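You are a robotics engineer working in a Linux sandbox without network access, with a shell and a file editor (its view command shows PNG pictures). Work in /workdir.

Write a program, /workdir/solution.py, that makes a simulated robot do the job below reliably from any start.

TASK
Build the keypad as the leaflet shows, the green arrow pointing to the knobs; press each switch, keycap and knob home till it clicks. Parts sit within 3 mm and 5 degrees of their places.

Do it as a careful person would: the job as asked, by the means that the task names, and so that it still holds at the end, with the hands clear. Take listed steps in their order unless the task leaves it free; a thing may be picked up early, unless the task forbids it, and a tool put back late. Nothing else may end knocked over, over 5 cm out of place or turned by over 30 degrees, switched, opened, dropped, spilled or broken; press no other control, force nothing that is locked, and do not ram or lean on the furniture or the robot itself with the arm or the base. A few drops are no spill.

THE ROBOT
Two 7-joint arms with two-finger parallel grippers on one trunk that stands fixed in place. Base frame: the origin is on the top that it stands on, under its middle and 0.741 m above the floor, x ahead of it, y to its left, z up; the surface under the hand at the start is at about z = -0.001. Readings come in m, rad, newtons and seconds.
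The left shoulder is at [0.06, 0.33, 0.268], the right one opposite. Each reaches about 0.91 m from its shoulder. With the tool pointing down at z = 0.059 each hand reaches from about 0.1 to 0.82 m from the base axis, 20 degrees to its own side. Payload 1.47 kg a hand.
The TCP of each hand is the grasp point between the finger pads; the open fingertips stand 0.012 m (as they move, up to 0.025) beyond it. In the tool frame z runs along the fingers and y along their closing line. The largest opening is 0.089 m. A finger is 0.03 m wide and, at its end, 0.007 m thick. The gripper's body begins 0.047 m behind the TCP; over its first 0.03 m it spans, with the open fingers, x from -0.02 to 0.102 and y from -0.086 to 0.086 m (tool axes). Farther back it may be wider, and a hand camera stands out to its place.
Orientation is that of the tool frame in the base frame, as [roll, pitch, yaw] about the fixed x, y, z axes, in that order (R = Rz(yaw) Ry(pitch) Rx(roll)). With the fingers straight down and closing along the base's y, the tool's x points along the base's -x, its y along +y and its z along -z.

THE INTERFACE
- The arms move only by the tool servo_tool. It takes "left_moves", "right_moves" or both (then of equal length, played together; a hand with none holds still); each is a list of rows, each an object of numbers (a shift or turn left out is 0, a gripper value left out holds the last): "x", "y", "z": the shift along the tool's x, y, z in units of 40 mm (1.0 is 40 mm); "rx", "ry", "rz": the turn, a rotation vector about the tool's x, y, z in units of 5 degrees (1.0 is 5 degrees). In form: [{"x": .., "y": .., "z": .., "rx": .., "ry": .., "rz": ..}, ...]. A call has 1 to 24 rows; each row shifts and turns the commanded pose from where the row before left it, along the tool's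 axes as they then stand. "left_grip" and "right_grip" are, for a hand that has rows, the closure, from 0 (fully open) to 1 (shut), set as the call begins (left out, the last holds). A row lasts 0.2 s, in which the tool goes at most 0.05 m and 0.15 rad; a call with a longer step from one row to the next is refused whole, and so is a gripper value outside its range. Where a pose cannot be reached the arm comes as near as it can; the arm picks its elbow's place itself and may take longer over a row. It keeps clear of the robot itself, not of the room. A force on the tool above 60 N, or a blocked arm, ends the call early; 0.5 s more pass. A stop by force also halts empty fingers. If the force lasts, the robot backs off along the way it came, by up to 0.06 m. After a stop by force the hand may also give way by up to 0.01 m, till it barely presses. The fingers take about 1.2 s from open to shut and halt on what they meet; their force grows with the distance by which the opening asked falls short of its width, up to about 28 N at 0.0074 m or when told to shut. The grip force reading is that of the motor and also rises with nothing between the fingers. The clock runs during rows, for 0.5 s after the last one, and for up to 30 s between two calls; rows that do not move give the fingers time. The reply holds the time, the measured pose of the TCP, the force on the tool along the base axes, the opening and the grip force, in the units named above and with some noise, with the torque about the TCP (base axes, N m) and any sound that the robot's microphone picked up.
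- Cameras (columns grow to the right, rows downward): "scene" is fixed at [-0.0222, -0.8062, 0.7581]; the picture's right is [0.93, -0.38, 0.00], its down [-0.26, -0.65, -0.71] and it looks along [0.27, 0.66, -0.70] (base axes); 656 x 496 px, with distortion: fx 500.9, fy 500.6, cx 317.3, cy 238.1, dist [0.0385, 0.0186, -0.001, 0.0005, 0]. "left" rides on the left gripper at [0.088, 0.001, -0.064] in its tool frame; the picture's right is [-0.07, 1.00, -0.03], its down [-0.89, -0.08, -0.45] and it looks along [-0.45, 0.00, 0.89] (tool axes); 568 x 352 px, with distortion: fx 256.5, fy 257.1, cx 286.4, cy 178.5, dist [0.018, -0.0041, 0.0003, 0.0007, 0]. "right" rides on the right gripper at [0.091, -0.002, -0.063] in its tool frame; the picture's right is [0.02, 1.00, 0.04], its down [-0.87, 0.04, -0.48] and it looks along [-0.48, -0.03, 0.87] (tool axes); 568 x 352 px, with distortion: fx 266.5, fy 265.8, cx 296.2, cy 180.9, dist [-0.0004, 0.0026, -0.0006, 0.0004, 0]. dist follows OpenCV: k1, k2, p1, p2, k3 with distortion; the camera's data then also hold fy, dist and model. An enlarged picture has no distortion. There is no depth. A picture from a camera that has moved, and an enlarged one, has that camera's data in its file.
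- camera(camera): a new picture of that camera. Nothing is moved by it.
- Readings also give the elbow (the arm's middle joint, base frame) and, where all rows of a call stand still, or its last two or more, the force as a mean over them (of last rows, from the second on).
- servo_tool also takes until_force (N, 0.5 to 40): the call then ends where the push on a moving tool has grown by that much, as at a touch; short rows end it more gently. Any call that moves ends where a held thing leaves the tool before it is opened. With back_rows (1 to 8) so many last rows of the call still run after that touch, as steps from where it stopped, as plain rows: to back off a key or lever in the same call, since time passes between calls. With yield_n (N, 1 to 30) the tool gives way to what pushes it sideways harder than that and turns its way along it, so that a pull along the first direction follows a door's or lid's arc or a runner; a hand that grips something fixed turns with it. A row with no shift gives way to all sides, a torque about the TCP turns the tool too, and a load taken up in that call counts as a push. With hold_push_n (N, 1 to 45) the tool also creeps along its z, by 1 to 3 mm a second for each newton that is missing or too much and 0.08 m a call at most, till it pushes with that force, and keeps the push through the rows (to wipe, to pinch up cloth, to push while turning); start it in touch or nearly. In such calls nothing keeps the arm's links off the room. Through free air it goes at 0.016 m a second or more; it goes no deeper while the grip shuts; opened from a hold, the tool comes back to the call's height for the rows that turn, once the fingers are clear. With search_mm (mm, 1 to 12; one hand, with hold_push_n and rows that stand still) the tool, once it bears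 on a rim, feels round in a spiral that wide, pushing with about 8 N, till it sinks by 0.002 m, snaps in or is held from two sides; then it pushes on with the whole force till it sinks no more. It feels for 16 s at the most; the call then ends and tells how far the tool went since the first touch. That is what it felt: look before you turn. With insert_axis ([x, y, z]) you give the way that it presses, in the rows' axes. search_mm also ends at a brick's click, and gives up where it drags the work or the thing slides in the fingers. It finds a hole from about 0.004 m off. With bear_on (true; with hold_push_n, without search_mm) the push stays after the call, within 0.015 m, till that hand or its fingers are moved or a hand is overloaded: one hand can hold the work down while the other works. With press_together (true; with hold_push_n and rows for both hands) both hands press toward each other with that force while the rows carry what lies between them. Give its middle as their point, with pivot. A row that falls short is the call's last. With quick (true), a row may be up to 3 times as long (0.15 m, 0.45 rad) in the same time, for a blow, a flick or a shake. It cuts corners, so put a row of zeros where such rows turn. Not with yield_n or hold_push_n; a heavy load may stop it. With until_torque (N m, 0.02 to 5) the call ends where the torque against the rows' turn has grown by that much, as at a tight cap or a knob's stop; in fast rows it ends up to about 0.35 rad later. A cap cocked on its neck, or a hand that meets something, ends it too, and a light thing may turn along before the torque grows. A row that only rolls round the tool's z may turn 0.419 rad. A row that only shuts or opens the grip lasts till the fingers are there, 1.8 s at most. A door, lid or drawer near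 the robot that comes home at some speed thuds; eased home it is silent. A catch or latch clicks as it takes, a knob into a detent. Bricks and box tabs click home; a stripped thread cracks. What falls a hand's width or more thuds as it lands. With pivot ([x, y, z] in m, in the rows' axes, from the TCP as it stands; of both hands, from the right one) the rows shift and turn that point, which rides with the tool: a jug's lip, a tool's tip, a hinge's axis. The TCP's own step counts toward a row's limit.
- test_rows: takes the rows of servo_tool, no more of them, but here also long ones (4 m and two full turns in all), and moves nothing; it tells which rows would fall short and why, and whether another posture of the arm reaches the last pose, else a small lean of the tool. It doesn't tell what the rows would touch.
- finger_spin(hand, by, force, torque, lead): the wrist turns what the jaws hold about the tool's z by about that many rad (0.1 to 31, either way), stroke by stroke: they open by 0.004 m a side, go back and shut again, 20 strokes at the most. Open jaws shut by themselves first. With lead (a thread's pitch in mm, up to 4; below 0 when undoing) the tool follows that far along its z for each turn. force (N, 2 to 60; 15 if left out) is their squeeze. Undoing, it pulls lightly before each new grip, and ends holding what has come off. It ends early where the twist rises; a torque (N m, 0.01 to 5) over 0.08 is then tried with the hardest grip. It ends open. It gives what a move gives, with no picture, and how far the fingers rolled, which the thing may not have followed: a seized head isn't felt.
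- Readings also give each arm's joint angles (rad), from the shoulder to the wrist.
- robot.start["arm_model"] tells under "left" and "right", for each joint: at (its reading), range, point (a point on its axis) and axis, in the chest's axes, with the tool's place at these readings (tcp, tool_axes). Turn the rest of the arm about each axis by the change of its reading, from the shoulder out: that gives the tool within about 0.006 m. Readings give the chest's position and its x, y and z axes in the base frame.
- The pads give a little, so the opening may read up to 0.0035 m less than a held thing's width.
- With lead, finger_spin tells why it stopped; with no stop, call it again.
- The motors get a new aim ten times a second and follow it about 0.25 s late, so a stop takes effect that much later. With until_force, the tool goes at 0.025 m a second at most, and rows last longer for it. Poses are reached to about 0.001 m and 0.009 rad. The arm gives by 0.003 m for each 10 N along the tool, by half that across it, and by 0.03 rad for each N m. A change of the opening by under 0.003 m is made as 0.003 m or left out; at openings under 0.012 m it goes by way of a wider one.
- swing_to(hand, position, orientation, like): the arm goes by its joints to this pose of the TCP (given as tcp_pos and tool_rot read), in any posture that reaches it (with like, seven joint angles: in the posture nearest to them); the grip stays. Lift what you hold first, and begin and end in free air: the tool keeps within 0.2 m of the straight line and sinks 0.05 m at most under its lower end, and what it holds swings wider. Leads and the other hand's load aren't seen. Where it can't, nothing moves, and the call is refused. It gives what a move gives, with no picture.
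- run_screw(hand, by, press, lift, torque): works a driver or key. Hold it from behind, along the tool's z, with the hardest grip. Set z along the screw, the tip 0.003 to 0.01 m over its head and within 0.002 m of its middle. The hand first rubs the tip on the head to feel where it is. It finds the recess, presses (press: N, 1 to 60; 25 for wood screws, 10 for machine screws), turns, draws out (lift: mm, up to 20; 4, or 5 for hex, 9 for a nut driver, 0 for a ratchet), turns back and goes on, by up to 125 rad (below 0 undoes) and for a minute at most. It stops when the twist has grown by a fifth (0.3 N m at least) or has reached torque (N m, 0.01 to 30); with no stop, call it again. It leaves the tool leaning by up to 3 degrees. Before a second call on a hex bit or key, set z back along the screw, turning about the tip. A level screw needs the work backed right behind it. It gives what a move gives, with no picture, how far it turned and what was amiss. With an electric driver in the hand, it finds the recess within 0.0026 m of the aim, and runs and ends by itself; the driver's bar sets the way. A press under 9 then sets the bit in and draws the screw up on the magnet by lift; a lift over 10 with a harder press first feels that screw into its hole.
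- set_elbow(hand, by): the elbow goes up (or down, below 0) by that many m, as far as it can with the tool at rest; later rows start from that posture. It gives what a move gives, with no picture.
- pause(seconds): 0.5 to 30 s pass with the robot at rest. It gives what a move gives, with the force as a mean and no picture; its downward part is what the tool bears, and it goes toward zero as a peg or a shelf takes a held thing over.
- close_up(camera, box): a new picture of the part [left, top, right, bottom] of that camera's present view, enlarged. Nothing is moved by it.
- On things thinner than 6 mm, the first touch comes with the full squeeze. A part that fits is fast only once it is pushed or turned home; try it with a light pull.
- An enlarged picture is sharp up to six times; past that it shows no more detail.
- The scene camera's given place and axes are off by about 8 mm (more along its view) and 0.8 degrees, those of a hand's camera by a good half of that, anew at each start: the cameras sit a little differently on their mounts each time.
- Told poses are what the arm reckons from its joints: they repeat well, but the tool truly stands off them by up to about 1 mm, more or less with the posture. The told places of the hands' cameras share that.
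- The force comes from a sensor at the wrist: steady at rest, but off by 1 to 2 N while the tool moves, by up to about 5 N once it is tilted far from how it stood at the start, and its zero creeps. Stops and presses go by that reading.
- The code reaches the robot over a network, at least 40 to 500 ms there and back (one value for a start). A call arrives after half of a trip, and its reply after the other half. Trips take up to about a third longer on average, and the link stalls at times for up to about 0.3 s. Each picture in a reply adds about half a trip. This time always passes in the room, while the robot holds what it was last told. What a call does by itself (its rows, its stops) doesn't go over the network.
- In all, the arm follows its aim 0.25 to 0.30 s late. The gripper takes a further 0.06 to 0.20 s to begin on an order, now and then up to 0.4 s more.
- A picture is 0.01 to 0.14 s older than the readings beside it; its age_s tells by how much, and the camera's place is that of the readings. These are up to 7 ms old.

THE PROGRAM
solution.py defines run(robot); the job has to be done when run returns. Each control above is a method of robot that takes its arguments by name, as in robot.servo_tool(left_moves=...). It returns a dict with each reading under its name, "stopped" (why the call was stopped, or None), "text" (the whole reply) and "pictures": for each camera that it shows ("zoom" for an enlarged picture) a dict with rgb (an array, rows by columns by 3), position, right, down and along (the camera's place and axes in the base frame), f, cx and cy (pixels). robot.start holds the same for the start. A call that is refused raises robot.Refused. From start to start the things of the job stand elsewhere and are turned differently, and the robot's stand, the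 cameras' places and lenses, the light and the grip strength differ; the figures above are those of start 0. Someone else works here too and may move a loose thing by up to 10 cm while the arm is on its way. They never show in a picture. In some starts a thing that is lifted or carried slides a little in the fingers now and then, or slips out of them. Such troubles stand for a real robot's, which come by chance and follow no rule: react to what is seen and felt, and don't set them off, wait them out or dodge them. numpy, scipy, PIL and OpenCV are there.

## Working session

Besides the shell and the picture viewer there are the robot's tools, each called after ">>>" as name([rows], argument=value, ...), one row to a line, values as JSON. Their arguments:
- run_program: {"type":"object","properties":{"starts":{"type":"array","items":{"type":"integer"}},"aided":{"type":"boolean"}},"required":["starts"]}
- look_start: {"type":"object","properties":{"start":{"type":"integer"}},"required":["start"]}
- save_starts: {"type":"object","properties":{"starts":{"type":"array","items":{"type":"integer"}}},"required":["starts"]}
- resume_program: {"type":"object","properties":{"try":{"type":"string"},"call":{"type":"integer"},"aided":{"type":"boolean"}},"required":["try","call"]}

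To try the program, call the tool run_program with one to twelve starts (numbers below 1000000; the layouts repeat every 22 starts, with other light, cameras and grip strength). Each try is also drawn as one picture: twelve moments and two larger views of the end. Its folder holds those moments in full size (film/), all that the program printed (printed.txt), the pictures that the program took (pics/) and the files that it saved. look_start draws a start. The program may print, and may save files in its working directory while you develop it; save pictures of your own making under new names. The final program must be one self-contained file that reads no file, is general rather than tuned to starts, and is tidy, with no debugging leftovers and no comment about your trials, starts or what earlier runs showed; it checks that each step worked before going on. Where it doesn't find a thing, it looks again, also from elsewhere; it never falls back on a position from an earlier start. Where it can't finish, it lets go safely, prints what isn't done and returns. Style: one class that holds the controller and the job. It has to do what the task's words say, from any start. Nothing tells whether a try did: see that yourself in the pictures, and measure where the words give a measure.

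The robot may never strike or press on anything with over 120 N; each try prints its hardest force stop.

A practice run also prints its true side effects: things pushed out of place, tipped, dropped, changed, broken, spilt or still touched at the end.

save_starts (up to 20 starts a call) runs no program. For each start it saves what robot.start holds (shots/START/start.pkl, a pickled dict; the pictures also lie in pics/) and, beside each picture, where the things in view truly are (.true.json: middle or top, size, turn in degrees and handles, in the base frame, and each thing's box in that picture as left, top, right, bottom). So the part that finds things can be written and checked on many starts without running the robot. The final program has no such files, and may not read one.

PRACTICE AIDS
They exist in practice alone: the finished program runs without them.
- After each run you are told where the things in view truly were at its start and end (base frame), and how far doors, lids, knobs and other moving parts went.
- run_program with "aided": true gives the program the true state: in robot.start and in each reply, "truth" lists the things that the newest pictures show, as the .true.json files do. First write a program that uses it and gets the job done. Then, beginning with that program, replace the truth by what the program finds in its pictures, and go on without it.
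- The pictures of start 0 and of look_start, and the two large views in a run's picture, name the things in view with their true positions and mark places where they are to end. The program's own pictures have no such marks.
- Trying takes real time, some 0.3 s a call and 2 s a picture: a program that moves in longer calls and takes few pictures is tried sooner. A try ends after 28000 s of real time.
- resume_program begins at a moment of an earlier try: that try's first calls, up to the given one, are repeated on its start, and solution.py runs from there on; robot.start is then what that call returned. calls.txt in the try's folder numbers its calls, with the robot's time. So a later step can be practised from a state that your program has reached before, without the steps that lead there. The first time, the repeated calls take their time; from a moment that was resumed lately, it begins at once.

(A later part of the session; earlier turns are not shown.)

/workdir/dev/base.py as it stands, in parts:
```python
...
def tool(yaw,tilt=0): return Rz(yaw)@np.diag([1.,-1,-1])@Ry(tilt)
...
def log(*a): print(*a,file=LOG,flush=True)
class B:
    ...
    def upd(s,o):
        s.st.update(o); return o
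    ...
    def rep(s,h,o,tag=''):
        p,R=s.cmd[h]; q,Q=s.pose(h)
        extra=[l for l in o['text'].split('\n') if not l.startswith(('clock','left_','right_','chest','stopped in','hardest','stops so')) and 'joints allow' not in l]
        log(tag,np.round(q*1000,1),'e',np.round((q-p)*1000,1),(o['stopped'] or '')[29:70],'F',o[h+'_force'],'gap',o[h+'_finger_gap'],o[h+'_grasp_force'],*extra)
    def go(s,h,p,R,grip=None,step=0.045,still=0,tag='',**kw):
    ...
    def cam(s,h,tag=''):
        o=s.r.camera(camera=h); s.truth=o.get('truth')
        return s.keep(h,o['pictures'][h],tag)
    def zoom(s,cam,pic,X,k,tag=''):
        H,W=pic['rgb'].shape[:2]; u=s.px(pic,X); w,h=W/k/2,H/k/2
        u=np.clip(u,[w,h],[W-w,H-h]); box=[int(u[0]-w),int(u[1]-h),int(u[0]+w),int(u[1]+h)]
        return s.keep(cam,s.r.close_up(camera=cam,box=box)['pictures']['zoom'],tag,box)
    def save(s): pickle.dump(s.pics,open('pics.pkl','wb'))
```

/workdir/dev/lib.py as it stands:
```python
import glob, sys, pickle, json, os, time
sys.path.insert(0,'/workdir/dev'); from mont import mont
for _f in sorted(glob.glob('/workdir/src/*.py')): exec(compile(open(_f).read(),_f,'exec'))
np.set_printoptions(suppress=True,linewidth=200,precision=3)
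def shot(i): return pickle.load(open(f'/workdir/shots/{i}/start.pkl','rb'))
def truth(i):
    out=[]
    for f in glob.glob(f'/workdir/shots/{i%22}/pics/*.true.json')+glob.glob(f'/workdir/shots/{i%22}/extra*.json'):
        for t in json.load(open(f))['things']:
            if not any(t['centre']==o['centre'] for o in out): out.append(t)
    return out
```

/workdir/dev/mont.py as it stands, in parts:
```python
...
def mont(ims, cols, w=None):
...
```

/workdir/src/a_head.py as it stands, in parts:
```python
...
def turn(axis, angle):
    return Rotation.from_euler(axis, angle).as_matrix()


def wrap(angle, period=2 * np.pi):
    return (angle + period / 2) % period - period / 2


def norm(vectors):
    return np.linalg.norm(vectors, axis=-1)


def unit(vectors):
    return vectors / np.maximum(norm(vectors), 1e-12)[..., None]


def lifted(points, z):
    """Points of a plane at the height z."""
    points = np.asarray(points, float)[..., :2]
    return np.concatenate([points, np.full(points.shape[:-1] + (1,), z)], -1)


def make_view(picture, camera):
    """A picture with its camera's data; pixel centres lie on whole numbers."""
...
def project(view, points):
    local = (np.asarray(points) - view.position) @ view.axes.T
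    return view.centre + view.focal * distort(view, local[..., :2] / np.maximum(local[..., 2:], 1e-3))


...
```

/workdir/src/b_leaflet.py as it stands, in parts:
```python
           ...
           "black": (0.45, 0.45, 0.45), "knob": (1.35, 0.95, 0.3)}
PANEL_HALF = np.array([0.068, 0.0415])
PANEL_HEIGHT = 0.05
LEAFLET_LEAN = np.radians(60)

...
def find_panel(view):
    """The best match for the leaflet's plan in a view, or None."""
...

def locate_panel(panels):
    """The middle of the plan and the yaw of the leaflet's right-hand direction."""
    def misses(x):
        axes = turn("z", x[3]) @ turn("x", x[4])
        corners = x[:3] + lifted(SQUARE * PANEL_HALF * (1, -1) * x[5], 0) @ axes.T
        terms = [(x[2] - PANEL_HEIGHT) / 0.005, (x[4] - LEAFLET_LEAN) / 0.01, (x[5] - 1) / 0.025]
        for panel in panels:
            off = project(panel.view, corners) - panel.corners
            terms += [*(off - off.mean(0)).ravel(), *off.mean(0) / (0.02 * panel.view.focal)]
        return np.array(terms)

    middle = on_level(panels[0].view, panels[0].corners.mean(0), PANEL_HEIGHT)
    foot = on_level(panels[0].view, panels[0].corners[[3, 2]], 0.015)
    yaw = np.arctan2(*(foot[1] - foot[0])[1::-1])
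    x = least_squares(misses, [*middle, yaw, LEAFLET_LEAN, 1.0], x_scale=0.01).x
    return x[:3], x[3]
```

```bash
cd /workdir; python3 - <<'E'
s=open('src/b_leaflet.py').read()
s=s.replace("PANEL_HALF = np.array([0.068, 0.0415])\nPANEL_HEIGHT = 0.05\n","PANEL_HALF = np.array([0.07, 0.0427])\n# The leaflet's frame: origin in the middle of its foot, x to the reader's right, y away from the reader.\nPANEL_PLACE = np.array([0.121, 0.03, 0.056])\n")
s=s.replace("PANEL_HEIGHT","PANEL_PLACE[2]").replace('''def locate_panel(panels):
    """The middle of the plan and the yaw of the leaflet's right-hand direction."""''','''def locate_leaflet(panels):
    """The leaflet's frame, from views of its plan."""''').replace("    return x[:3], x[3]\n",'''    axes = turn("z", x[3])
    return Item(origin=lifted(x[:3] - axes @ PANEL_PLACE, 0.0), axes=axes)
''')
open('src/b_leaflet.py','w').write(s)
E
cat > src/e_arm.py <<'E'


# ---------------------------------------------------------------- the arms

SHOULDER = {"left": np.array([0.06, 0.33, 0.268]), "right": np.array([0.06, -0.33, 0.268])}
JOINT_SIGNS = {"left": np.array([-1, 1, -1, 1, -1, 1, -1]), "right": np.ones(7)}
JOINT_LOW = np.array([-3.05, -2.02, -3.05, -0.05, -3.05, -1.65, -3.05])
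JOINT_HIGH = np.array([3.05, 2.05, 3.05, 3.159, 3.05, 3.1, 3.05])
UPPER_ARM = np.array([0.0525, 0.0, 0.293])
FOREARM = np.array([-0.0775, 0.0, 0.3425])
WRIST_OFFSET = 0.076
HAND_LENGTH = 0.247
FINGERTIP = 0.0245


def tool_axes(yaw, tilt=0.0):
    """Fingers down, the camera's side toward yaw; a positive tilt swings the fingertips to that side."""
    return turn("z", yaw) @ np.diag([1.0, -1.0, -1.0]) @ turn("y", tilt)


def arm_frames(hand, joints):
    """Places and axes of the links, for an (n, 7) array of joint angles."""
    angles = np.atleast_2d(joints) * JOINT_SIGNS[hand]
    axes = list(itertools.accumulate((turn(a, angles[:, [k]]) for k, a in enumerate("zyzyzyz")), np.matmul))
    elbow = SHOULDER[hand] + axes[2] @ UPPER_ARM
    wrist = elbow + axes[3] @ FOREARM
    tcp = wrist + axes[5] @ (-WRIST_OFFSET, 0.0, HAND_LENGTH)
    return Item(upper=(np.broadcast_to(SHOULDER[hand], elbow.shape), axes[2]), fore=(elbow, axes[3]),
                wrist=(wrist, axes[5]), tool=(tcp, axes[6] * (-1, -1, 1)))


# Balls that cover each link: x, y, z in its frame, and the radius.
LINK_BALLS = {
    "upper": [(0, 0, 0.13, 0.065), (0, 0, 0.21, 0.065), (0.05, 0, 0.293, 0.08)],
    "fore": [(-0.06, 0, 0.06, 0.075), (-0.078, 0, 0.13, 0.055), (-0.078, 0, 0.19, 0.05),
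             (-0.078, 0, 0.25, 0.055)],
    "wrist": [(0, 0.03, 0, 0.055), (0, -0.03, 0, 0.055), (-0.076, 0, 0, 0.05), (-0.076, 0, 0.06, 0.045)],
    "tool": [(0, 0, -0.13, 0.045), (0, 0.025, -0.085, 0.04), (0, -0.025, -0.085, 0.04),
             (0, 0.035, -0.055, 0.025), (0, -0.035, -0.055, 0.025), (0.06, 0, -0.09, 0.02),
             (0.093, 0, -0.072, 0.022), (0, 0, -0.015, 0.03), (0, 0, 0.01, 0.024)]}
RADII = np.array([ball[3] for balls in LINK_BALLS.values() for ball in balls])
FIRST_HAND_BALL = len(LINK_BALLS["upper"]) + len(LINK_BALLS["fore"])
# Upright cylinders of the trunk and the arms' feet: x, y, radius, top.
TRUNK = np.array([(0.0, 0.0, 0.06, 0.07), (0.0, 0.0, 0.02, 1.0), (0.04, 0.0, 0.03, 0.14)])
FOOT_RADIUS, FOOT_TOP = 0.055, 0.33


def arm_balls(hand, joints):
    frames = vars(arm_frames(hand, joints))
    return np.concatenate([frames[link][0][:, None] + np.array(balls)[:, :3] @ frames[link][1].transpose(0, 2, 1)
                           for link, balls in LINK_BALLS.items()], axis=1)


def cylinder_gap(points, x, y, radius, top):
    side, above = norm(points[..., :2] - (x, y)) - radius, points[..., 2] - top
    return np.where(above > 0, np.hypot(np.maximum(side, 0), above), side)


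def body_clearance(hand, balls):
    """How far each posture keeps from the trunk and the arms' feet."""
    gaps = [(cylinder_gap(balls, *cylinder) - RADII).min(1) for cylinder in TRUNK]
    for side in HANDS:
        gap = cylinder_gap(balls, *SHOULDER[side][:2], FOOT_RADIUS, FOOT_TOP) - RADII
        gaps.append(gap[:, FIRST_HAND_BALL if side == hand else 0:].min(1))
    return np.min(gaps, axis=0)


def postures(hand, position, axes, count=120):
    """Joint angles (n, 7) that give this tool pose, sampled round the arm's one spare freedom."""
    def angle_about(axis, a, b):
        return np.arctan2((np.cross(a, b) * axis).sum(-1), (a * b).sum(-1))

    upper, fore = norm(UPPER_ARM), norm(FOREARM)
    upper_kink, fore_kink = np.arcsin(UPPER_ARM[0] / upper), np.arcsin(-FOREARM[0] / fore)
    x, y, z = axes.T
    root = position - HAND_LENGTH * z - SHOULDER[hand]
    straight = np.arctan2(-root[:2] @ y[:2], root[:2] @ x[:2])
    q7 = np.tile(wrap(straight + np.arange(count) * 2 * np.pi / count), 4)
    wrist_way, shoulder_way = np.repeat([1, -1, 1, -1], count), np.repeat([1, 1, -1, -1], count)
    outward = np.cos(q7)[:, None] * x - np.sin(q7)[:, None] * y
    reach = root - WRIST_OFFSET * outward
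    with np.errstate(invalid="ignore"):
        bend = np.arccos((norm(reach) ** 2 - upper ** 2 - fore ** 2) / (2 * upper * fore))
        slant = np.arctan2(upper * np.sin(bend), fore + upper * np.cos(bend)) + fore_kink
        along, across = reach @ z, (reach * outward).sum(1)
        q6 = wrap(np.arctan2(across, along)
                  + wrist_way * np.arccos(norm(reach) * np.cos(slant) / np.hypot(along, across)))
    q4 = bend + upper_kink + fore_kink
    forearm = np.sin(q6)[:, None] * outward + np.cos(q6)[:, None] * z
    hinge = unit(np.cross(reach, forearm))
    q5 = angle_about(forearm, hinge, np.cross(outward, z))
    arm = np.cos(q4)[:, None] * forearm - np.sin(q4)[:, None] * np.cross(hinge, forearm)
    q2 = shoulder_way * np.arccos(np.clip(arm[:, 2], -1, 1))
    q1 = np.arctan2(shoulder_way * arm[:, 1], shoulder_way * arm[:, 0])
    q3 = angle_about(arm, np.stack([-np.sin(q1), np.cos(q1), 0 * q1], 1), hinge)
    joints = np.stack([q1, q2, q3, q4, q5, q6, q7], 1)
    return joints[((joints > JOINT_LOW + 0.03) & (joints < JOINT_HIGH - 0.03)).all(1)] * JOINT_SIGNS[hand]
E
cat > /tmp/a.py <<'E'
exec(open('dev/lib.py').read())
for i in (0,5,18):
    s=shot(i)
    for h in HANDS:
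        q=np.array(s[h+'_joint angles']); f=arm_frames(h,q); R=Rotation.from_euler('xyz',s[h+'_tool_rot']).as_matrix(); p=np.array(s[h+'_tcp_pos'])
        t0=time.time(); Q=postures(h,p,R); t1=time.time(); B=arm_balls(h,Q); body_clearance(h,B)
        print((f.tool[0][0]-p)*1000,abs(f.tool[1][0]-R).max().round(4),len(Q),abs(Q-q).max(1).min().round(3),abs(arm_frames(h,Q).tool[0]-p).max().round(6),round(t1-t0,4),round(time.time()-t1,4))
def best(h,xy,yaw,tilt,z=0.005,planar=False):
    R=tool_axes(yaw,tilt); c=1
    for dz in(0,0.05):
        Q=postures(h,np.r_[xy,z+dz]-R[:,2]*FINGERTIP,R)
        if planar: Q=Q[abs(Q[:,4])<.8]
        if not len(Q): return -1
        c=min(c,body_clearance(h,arm_balls(h,Q)).max())
    return c
for i in range(22):
    out=[]
    for t in truth(i):
        xy=np.array(t['centre'][:2]); a=np.radians(t['yaw'])
        if 'case' in t['name']:
            pts=xy+np.vstack([SOCKETS,SHAFTS])@turn('z',a)[:2,:2].T*.96
            for h in HANDS:
              for pl in(1,0):
                c=[[best(h,p,a+k*np.pi,0,0.025,pl)>0.01 for k in(0,1)] for p in pts]
                if not np.all(c): out.append(f"CASE {h} {'planar' if pl else 'any'} "+''.join(str(sum(x)) for x in c))
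        elif 'leaf' not in t['name']:
            n=lambda h,tl,pl:sum(best(h,xy,a+k*np.pi/2,tl,planar=pl)>0.01 for k in range(4))
            if not any(n(h,0,1) for h in HANDS): out.append(f"{t['name']} {xy} any:{[int(n(h,0,0)) for h in HANDS]} tilt:{[[int(n(h,tl,1)) for tl in(-.5,-.25,.25,.5)] for h in HANDS]}")
    print(i,out)
E
python3 /tmp/a.py
```

```text
[-0.455 -0.17  -0.38 ] 0.0019 77 0.044 0.0 0.0009 0.0009
[-0.248  0.264 -0.514] 0.0017 92 0.053 0.0 0.0005 0.0008
[-0.201 -0.126 -0.262] 0.0017 122 0.021 0.0 0.0007 0.0015
[-0.108 -0.33  -0.508] 0.0018 174 0.011 0.0 0.0005 0.0012
[-0.279 -0.037 -0.186] 0.0019 131 0.096 0.0 0.0007 0.001
[-0.358  0.002 -0.714] 0.002 101 0.106 0.0 0.0005 0.0012
0 ['CASE left planar 112012121', 'CASE left any 112112121', 'CASE right planar 110100000', 'CASE right any 112112121', 'blue keycap [ 0.233 -0.375] any:[0, 4] tilt:[[1, 1, 1, 1], [2, 1, 1, 2]]', 'brass knob [ 0.242 -0.42 ] any:[0, 4] tilt:[[1, 1, 1, 1], [2, 2, 2, 2]]']
1 ['CASE left planar 222002222']
2 []
3 []
4 []
5 ['key switch [0.138 0.251] any:[0, 0] tilt:[[2, 0, 0, 1], [2, 2, 1, 1]]']
6 []
7 ['CASE left planar 222000022', 'CASE left any 222000022', 'CASE right planar 222000022', 'CASE right any 222000022', 'key switch [0.138 0.369] any:[0, 0] tilt:[[1, 0, 0, 0], [0, 0, 0, 0]]', 'key switch [0.226 0.381] any:[4, 0] tilt:[[2, 2, 2, 2], [1, 2, 2, 1]]']
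8 []
9 ['key switch [0.21  0.398] any:[3, 0] tilt:[[2, 1, 1, 2], [1, 1, 1, 1]]']
10 ['key switch [0.186 0.382] any:[4, 0] tilt:[[2, 0, 0, 2], [1, 1, 1, 1]]']
11 ['CASE left planar 222222221', 'CASE left any 222222221', 'CASE right planar 222222221', 'CASE right any 222222221']
12 ['blue keycap [ 0.251 -0.396] any:[0, 4] tilt:[[1, 1, 1, 1], [2, 2, 2, 2]]', 'brass knob [ 0.072 -0.22 ] any:[0, 0] tilt:[[1, 2, 0, 1], [2, 0, 0, 2]]']
13 []
14 ['white keycap [ 0.132 -0.249] any:[0, 0] tilt:[[2, 2, 0, 1], [2, 0, 0, 1]]']
15 ['key switch [0.07  0.233] any:[0, 0] tilt:[[1, 0, 0, 0], [1, 1, 0, 0]]', 'key switch [0.031 0.093] any:[0, 0] tilt:[[0, 0, 0, 0], [0, 1, 0, 0]]', 'brass knob [ 0.066 -0.06 ] any:[0, 0] tilt:[[1, 0, 0, 0], [1, 0, 0, 0]]']
16 ['white keycap [ 0.201 -0.377] any:[0, 4] tilt:[[1, 1, 1, 1], [2, 1, 1, 2]]']
17 ['black keycap [ 0.158 -0.344] any:[0, 0] tilt:[[1, 1, 0, 0], [1, 0, 0, 0]]']
18 ['CASE left planar 222002222', 'CASE left any 222002222', 'CASE right planar 222002222', 'CASE right any 222002222']
19 ['CASE left planar 222122222', 'CASE left any 222122222', 'CASE right planar 222122222', 'CASE right any 222122222']
20 ['yellow keycap [0.112 0.038] any:[0, 0] tilt:[[2, 2, 1, 1], [2, 2, 1, 1]]']
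21 []
```

```bash
cd /workdir; cat src/*.py dev/base.py > solution.py; cat >> solution.py <<'E'
def swing(b,h,p,R,tag='swing'):
    p=np.array(p,float); Q=postures(h,p,R); q=Q[(np.abs(Q[:,2])+np.abs(Q[:,4])).argmin()]
    t=b.st['clock']
    try: o=b.upd(b.r.swing_to(hand=h,position=p.tolist(),orientation=Rot.from_matrix(R).as_euler('xyz').tolist(),like=q.tolist()))
    except b.r.Refused as e: log('refused',p,e); return
    b.cmd[h]=(p,R); b.rep(h,o,tag); log('   dt',round(o['clock']-t,1),q.round(2),(np.array(o[h+'_joint angles'])-q).round(2))
def run(robot):
    b=B(robot); h='right'; rad=np.radians
    swing(b,'left',[0.33,0.25,0.1],tool(rad(0)))
    b.go('left',*b.cmd['left'],grip=0.7)
    swing(b,h,[0.35,-0.2,0.1],tool(rad(0)))
    for p,y in(([.3,0,.1],90),([.45,-.3,.1],-60),([.2,-.1,.1],180),([.2,-.1,.06],180),([.2,-.1,.1],180)):
        b.go(h,p,tool(rad(y))); Q=postures(h,np.array(p),tool(rad(y))); q=Q[(np.abs(Q[:,2])+np.abs(Q[:,4])).argmin()]; log('rows',q.round(2),np.round(b.st[h+'_joint angles'],2))
    swing(b,h,[0.2,-0.1,0.1],tool(rad(180)))
    b.go(h,[.2,-.1,.06],tool(rad(180))); log('rows',np.round(b.st[h+'_joint angles'],2))
    b.go(h,[.2,-.1,.1],tool(rad(180))); log('rows',np.round(b.st[h+'_joint angles'],2))
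    swing(b,h,[0.45,-0.3,0.08],tool(rad(-60)))
    swing(b,h,[0.45,-0.301,0.08],tool(rad(-60)))
    swing(b,h,[0.45,-0.3,0.08],tool(rad(-60)))
    swing(b,h,[0.18,0.0,0.07],tool(rad(0),rad(-35))); b.cam(h,'post')
    swing(b,h,[0.3,0.02,0.07],tool(rad(-90),rad(-45))); b.cam(h,'hand')
    swing(b,'left',[0.33,0.25,0.1],tool(rad(90))); b.cam(h,'hand')
    b.go('left',*b.cmd['left'],grip=0); b.cam(h,'hand')
    swing(b,h,[0.3,-0.2,0.15],tool(rad(-45),rad(-45))); b.cam(h,'post')
    p=b.cam('scene'); b.zoom('scene',p,[0,0,.1],3)
    b.save()
E
```

```text
(no output)
```

>>> run_program(starts=[13], aided=true)

```text
start 13: the program crashed; ended at 24 s after 6 calls; force stops 0; side effects: none; picture: runs/007_start13/film.png
truly, at the start (base frame, m): keypad case middle [0.34, -0.14, 0.013], turned 125.0 degrees; key switch middle [0.489, 0.116, 0.003], turned -111.0 degrees; black keycap middle [0.304, -0.369, 0.002], turned 78.0 degrees; key switch middle [0.495, 0.221, 0.003], turned -116.0 degrees; green keycap middle [0.22, -0.504, 0.002], turned 57.0 degrees; key switch middle [0.163, 0.006, 0.003], turned 36.0 degrees; white keycap middle [0.112, -0.21, 0.002], turned 47.0 degrees; key switch middle [0.186, -0.188, 0.003], turned 52.0 degrees; yellow keycap middle [0.263, -0.269, 0.002], turned 95.0 degrees; key switch middle [0.409, 0.264, 0.003], turned 73.0 degrees; purple keycap middle [0.432, -0.447, 0.002], turned -77.0 degrees; key switch middle [0.447, 0.08, 0.003], turned 52.0 degrees; blue keycap middle [0.365, -0.284, 0.002], turned 94.0 degrees; key switch middle [0.186, 0.059, 0.003], turned 174.0 degrees; red keycap middle [0.367, -0.324, 0.002], turned 151.0 degrees; brass knob middle [0.297, -0.288, 0.003], turned -91.0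 degrees
truly, at the end (base frame, m): keypad case middle [0.34, -0.14, 0.013], turned 125.0 degrees; key switch middle [0.489, 0.116, 0.003], turned -111.0 degrees; black keycap middle [0.304, -0.369, 0.002], turned 78.0 degrees; key switch middle [0.495, 0.221, 0.003], turned -116.0 degrees; green keycap middle [0.22, -0.504, 0.002], turned 57.0 degrees; key switch middle [0.163, 0.006, 0.003], turned 36.0 degrees; white keycap middle [0.112, -0.21, 0.002], turned 47.0 degrees; key switch middle [0.186, -0.188, 0.003], turned 52.0 degrees; yellow keycap middle [0.263, -0.269, 0.002], turned 95.0 degrees; key switch middle [0.409, 0.264, 0.003], turned 73.0 degrees; purple keycap middle [0.432, -0.447, 0.002], turned -77.0 degrees; key switch middle [0.447, 0.08, 0.003], turned 52.0 degrees; blue keycap middle [0.365, -0.284, 0.002], turned 94.0 degrees; key switch middle [0.186, 0.059, 0.003], turned 174.0 degrees; red keycap middle [0.367, -0.324, 0.002], turned 151.0 degrees; brass knob middle [0.297, -0.288, 0.003], turned -91.0 degrees
Traceback (most recent call last):
  File "solution.py", line 358, in run
    b.go(h,p,tool(rad(y))); Q=postures(h,np.array(p),tool(rad(y))); q=Q[(np.abs(Q[:,2])+np.abs(Q[:,4])).argmin()]; log('rows',q.round(2),np.round(b.st[h+'_joint angles'],2))
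    ~~~~^^^^^^^^^^^^^^^^^^
  File "solution.py", line 328, in go
    if 'out of reach' in o['text']: s.save(); raise SystemError('reach')
                                              ^^^^^^^^^^^^^^^^^^^^^^^^^^
SystemError: reach
```

```bash
cd /workdir; d=$(ls -d runs/* | tail -1); cut -c1-330 $d/log.txt | sed 's/  */ /g; s/, /,/g'; cat > /tmp/a.py <<E
exec(open('dev/lib.py').read())
P=pickle.load(open('$d/pics.pkl','rb'))
ims=[]
for p in P:
    if p['hand']=='scene' and not p['box']: continue
    v=make_view(p,p['hand']); im=np.clip(p['rgb'][...,::-1]*1.5,0,255).astype('u1').copy()
    a=np.linspace(0,6.283,20)
    for x,y,r,t in TRUNK:
        for z in(0,min(t,.3)):
            X=np.c_[x+r*np.cos(a),y+r*np.sin(a),z+0*a]
            if ((X-v.position)@v.axes[2]).min()>.02: cv2.polylines(im,[project(v,X).astype('i4')],True,(0,0,255))
    ims.append(im[::-1,::-1] if p['hand']!='scene' else im)
cv2.imwrite('view/a.png',mont(ims,3,568))
E
python3 /tmp/a.py
```

```text
swing [330. 250.1 99.7] e [ 0. 0.1 -0.3] F [0.2,0.0,0.1] gap 0.0888 0.0
 dt 4.0 [ 0.29 -0.44 0. 2.87 0. 0.71 0.29] [-0.01 0. 0.02 0. 0. 0. -0. ]
swing [ 349.8 -200.6 99.5] e [-0.2 -0.6 -0.5] F [0.3,-0.4,0.2] gap 0.0888 0.1
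 dt 4.6 [ 0.42 -0.29 -0. 2.75 -0. 0.68 0.42] [ 0.02 0. -0.02 0. -0.01 0. 0. ]
rows [ 0.94 0. -0. 2.44 0. 0.69 -0.63] [ 0.79 0. 0.15 2.44 -0. 0.69 -0.62]
rows [ 0.08 -0.05 0. 2.5 0. 0.69 1.12] [ 0.22 -0.04 -0.15 2.5 -0. 0.68 1.13]
 [ 204.4 -103.9 100.2] e [ 4.4 -3.9 0.2] F [-0.5,-0.3,0.3] gap 0.0888 0.0 right hand out of reach,approached as far as the arm can: row 15 (row 15: joint 2,7 at its end (1 is at the shoulder); short by 0.005 m and 0.035 rad)Traceback (most recent call last):
  File "/tmp/a.py", line 13, in <module>
    cv2.imwrite('view/a.png',mont(ims,3,568))
                             ~~~~^^^^^^^^^^^
  File "/workdir/dev/mont.py", line 4, in mont
    H=max(i.shape[0] for i in ims); W=max(i.shape[1] for i in ims)
ValueError: max() iterable argument is empty
```

View /workdir/view/a.png

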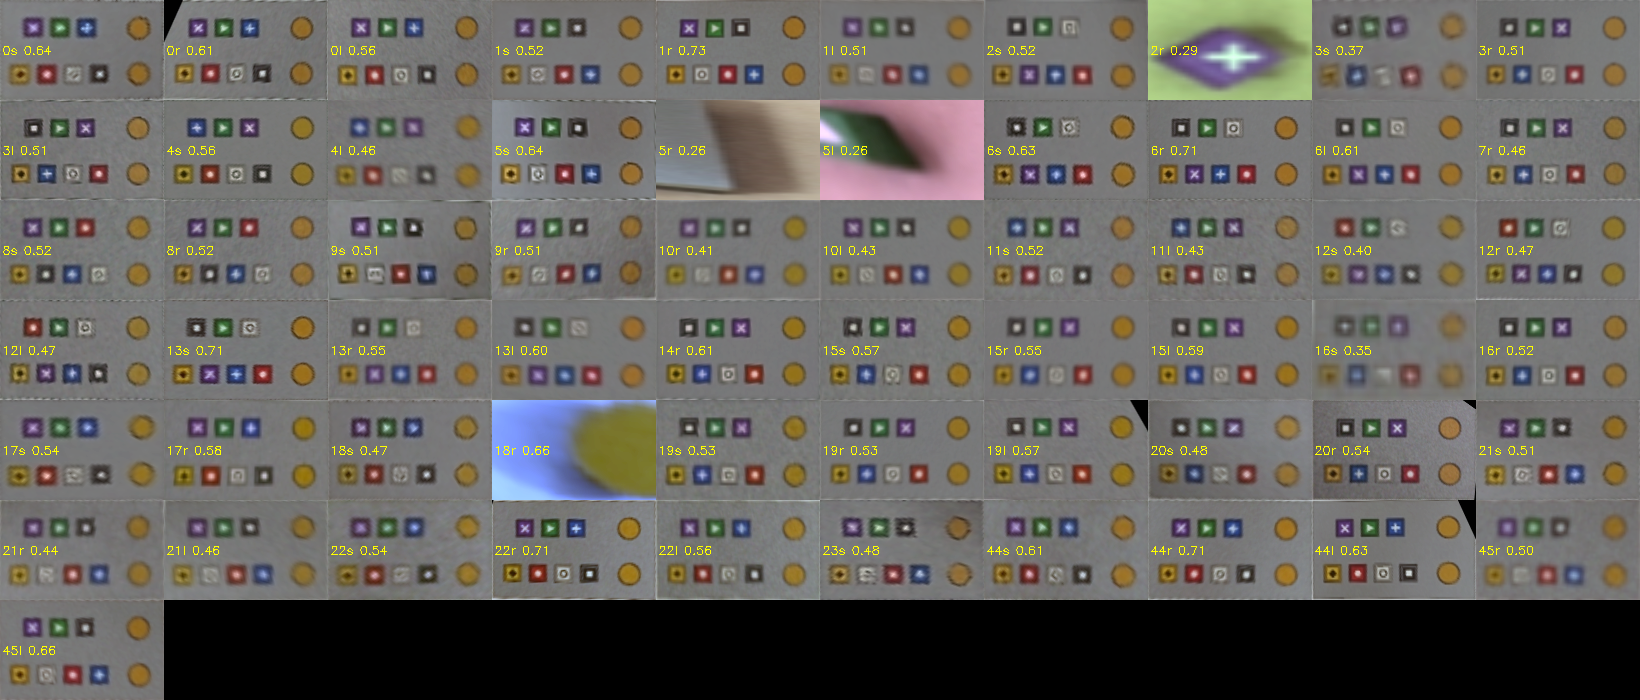

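```bash
cd /workdir; sed -i 's/,(\[.2,-.1,.1\],180),(\[.2,-.1,.06\],180),(\[.2,-.1,.1\],180))/)/' solution.py; grep -c "\[.45,-.3,.1\],-60))" solution.py
```

```text
1
```

>>> run_program(starts=[13])

```text
start 13: the program ran to its end; ended at 51 s after 23 calls; force stops 1, the hardest at 70 N; side effects: none; picture: runs/008_start13/film.png
truly, at the start (base frame, m): keypad case middle [0.34, -0.14, 0.013], turned 125.0 degrees; key switch middle [0.489, 0.116, 0.003], turned -111.0 degrees; black keycap middle [0.304, -0.369, 0.002], turned 78.0 degrees; key switch middle [0.495, 0.221, 0.003], turned -116.0 degrees; green keycap middle [0.22, -0.504, 0.002], turned 57.0 degrees; key switch middle [0.163, 0.006, 0.003], turned 36.0 degrees; white keycap middle [0.112, -0.21, 0.002], turned 47.0 degrees; key switch middle [0.186, -0.188, 0.003], turned 52.0 degrees; yellow keycap middle [0.263, -0.269, 0.002], turned 95.0 degrees; key switch middle [0.409, 0.264, 0.003], turned 73.0 degrees; purple keycap middle [0.432, -0.447, 0.002], turned -77.0 degrees; key switch middle [0.447, 0.08, 0.003], turned 52.0 degrees; blue keycap middle [0.365, -0.284, 0.002], turned 94.0 degrees; key switch middle [0.186, 0.059, 0.003], turned 174.0 degrees; red keycap middle [0.367, -0.324, 0.002], turned 151.0 degrees; brass knob middle [0.297, -0.288, 0.003], turned -91.0 degrees
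truly, at the end (base frame, m): keypad case middle [0.351, -0.186, 0.013], turned 121.0 degrees; key switch middle [0.489, 0.116, 0.003], turned -111.0 degrees; black keycap middle [0.304, -0.369, 0.002], turned 78.0 degrees; key switch middle [0.495, 0.221, 0.003], turned -116.0 degrees; green keycap middle [0.22, -0.504, 0.002], turned 57.0 degrees; key switch middle [0.163, 0.006, 0.003], turned 36.0 degrees; white keycap middle [0.112, -0.21, 0.002], turned 47.0 degrees; key switch middle [0.186, -0.188, 0.003], turned 52.0 degrees; yellow keycap middle [0.263, -0.269, 0.002], turned 95.0 degrees; key switch middle [0.409, 0.264, 0.003], turned 73.0 degrees; purple keycap middle [0.432, -0.447, 0.002], turned -77.0 degrees; key switch middle [0.447, 0.08, 0.003], turned 52.0 degrees; blue keycap middle [0.365, -0.284, 0.002], turned 94.0 degrees; key switch middle [0.186, 0.059, 0.003], turned 174.0 degrees; red keycap middle [0.367, -0.324, 0.002], turned 151.0 degrees; brass knob middle [0.297, -0.288, 0.003], turned -91.0 degrees
```

```bash
cd /workdir; d=$(ls -d runs/* | tail -1); tail -n +7 $d/log.txt | cut -c1-330 | sed 's/  */ /g; s/, /,/g'; sed -i "s#runs/007_start13#$d#" /tmp/a.py; rm view/a.png; python3 /tmp/a.py
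```

```text
swing [200. -99.7 100.4] e [0. 0.3 0.4] F [0.0,-0.1,-0.2] gap 0.0888 0.0
 dt 4.9 [ 1.02 -0.49 0. 2.91 0. 0.73 -2.12] [ 0.01 -0. -0.01 -0. -0.01 -0. 0.01]
rows [ 1.03 -0.34 -0.01 2.95 -0.01 0.54 -2.11]
rows [ 1.03 -0.5 -0.01 2.91 -0.01 0.73 -2.11]
swing [ 449.9 -300.1 80.3] e [-0.1 -0.1 0.3] F [0.1,-0.4,0.0] gap 0.0888 0.1
 dt 4.8 [ 0.08 0. -0. 2.52 0. 0.62 1.12] [ 0.05 0. -0.06 -0. 0.01 0. -0.01]
swing [ 449.9 -301.2 80.1] e [-0.1 -0.2 0.1] F [-0.1,-0.5,0.1] gap 0.0888 0.1
 dt 1.3 [ 0.07 0. 0. 2.52 -0. 0.62 1.12] [ 0.05 -0. -0.06 -0. 0.01 0. -0.01]
swing [ 450.2 -300.1 80.4] e [ 0.2 -0.1 0.4] F [0.5,-0.5,-0.1] gap 0.0888 0.0
 dt 1.2 [ 0.08 0. -0. 2.52 0. 0.62 1.12] [ 0.05 0. -0.06 -0. 0.01 0. -0.01]
swing [179.2 0.2 69.9] e [-0.8 0.2 -0.1] F [0.0,0.1,0.1] gap 0.0888 0.0
 dt 2.2 [0.76 0.17 0.19 2.38 0.53 1.05 0.58] [-0.04 0. 0.04 0. -0.01 -0.01 0.01]
swing [266.1 6. 22.7] e [-33.9 -14. -47.3] ce on the tool passed its limit at 70 N ( F [-2.6,-2.3,3.0] gap 0.0876 0.0 stopped (right hand): the force on the tool passed its limit at 70 N (the readings are from after the stop); the commanded pose is now the measured one
 dt 3.0 [-0.67 0.73 1.31 2.82 -0. -0.29 2. ] [ 0.69 -0.27 -0.53 -0.49 0.22 1.05 -0.61]
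swing [330. 250. 99.6] e [ 0. 0. -0.4] F [0.3,-0.2,-0.1] gap 0.0268 0.1
 dt 3.6 [ 0.29 -0.44 -0. 2.87 -0. 0.71 1.86] [-0.01 0. 0.01 0. 0.01 -0. 0. ]
swing [ 300.3 -200.4 149.8] e [ 0.3 -0.4 -0.2] F [0.4,-0.1,-0.1] gap 0.0844 0.1
 dt 2.9 [ 0.17 -0.14 -0.13 2.52 0.54 1.38 0.55] [-0.02 -0.01 0.02 0. 0.01 -0.01 -0. ]
```

View /workdir/view/a.png

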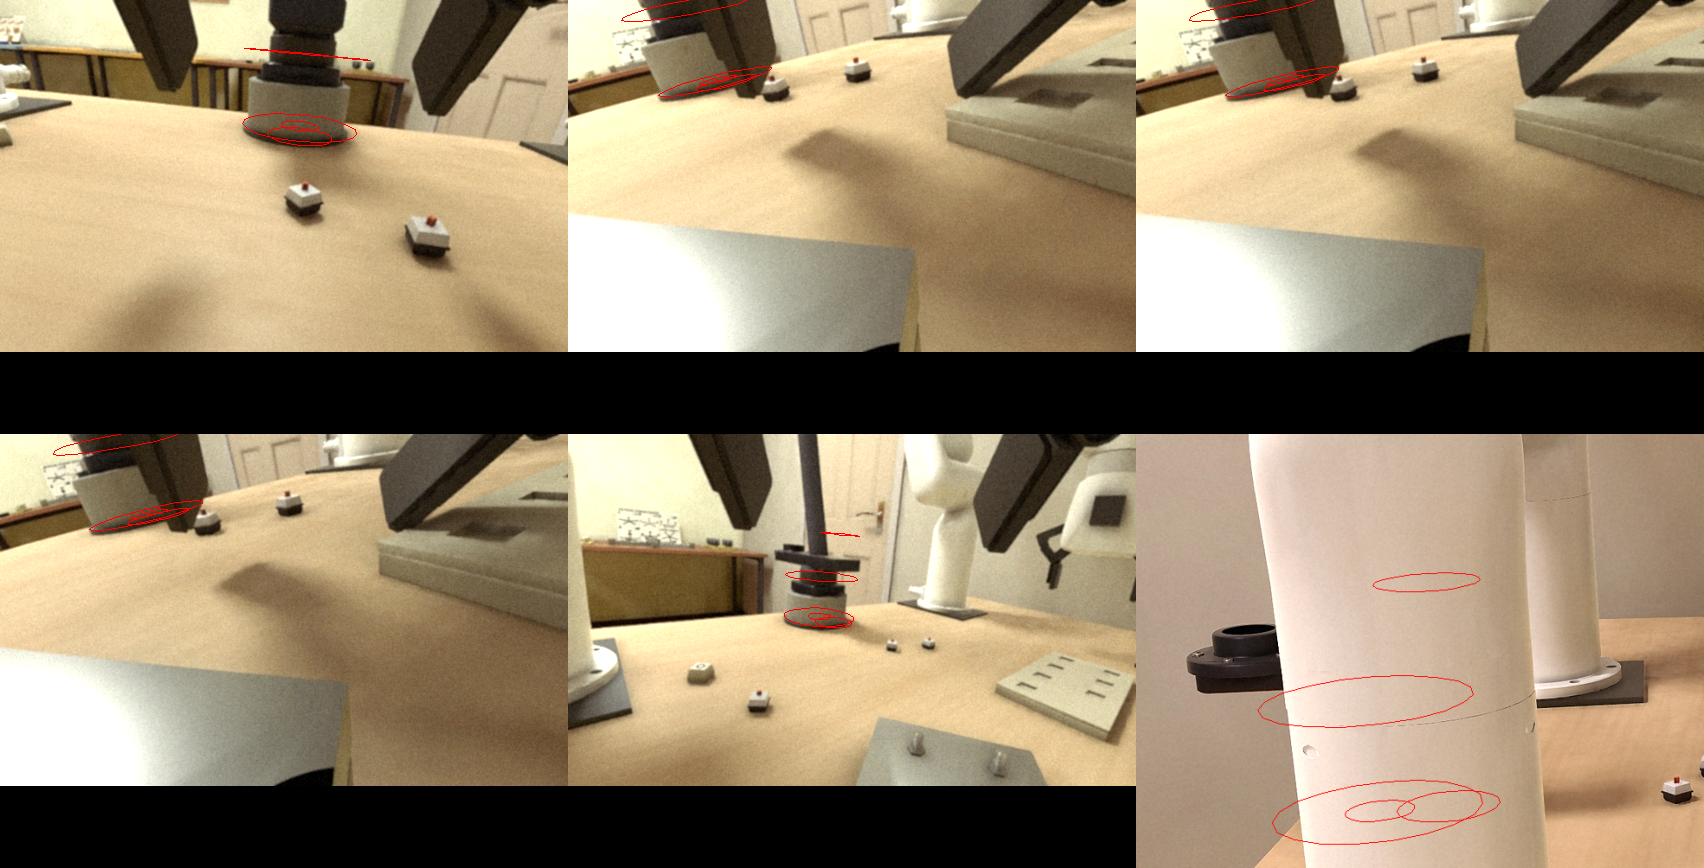

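```bash
cd /workdir
cat > /tmp/a.py <<'E'
exec(open('dev/lib.py').read())
im=np.full((500,800,3),255,'u1'); pt=lambda p:(int(400+p[0]*500),int(130-p[1]*500))
L={}
for i in range(22):
    s=shot(i); ps=[p for p in (find_panel(make_view(p,c)) for c,p in s['pictures'].items()) if p]; lf=locate_leaflet(ps); L[i]=lf
    for t in truth(i):
        p=(np.array(t['centre'])-lf.origin)@lf.axes
        cv2.circle(im,pt(p),6 if 'case' in t['name'] else 2,(0,150,0) if 'case' in t['name'] else (255,0,0) if 'switch' in t['name'] else (0,0,255),-1)
    for h in HANDS: cv2.putText(im,str(i),pt((SHOULDER[h]-lf.origin)@lf.axes),0,.4,(0,0,0))
for k in np.arange(-.7,.71,.1): cv2.line(im,pt((k,1)),pt((k,-1)),(220,220,220)); cv2.line(im,pt((1,k)),pt((-1,k)),(220,220,220))
cv2.rectangle(im,pt((-.21,0)),pt((.21,.19)),(0,0,0)); cv2.imwrite('view/a.png',im); pickle.dump(L,open('dev/leaflets.pkl','wb'))
E
python3 /tmp/a.py
```

```text
(no output)
```

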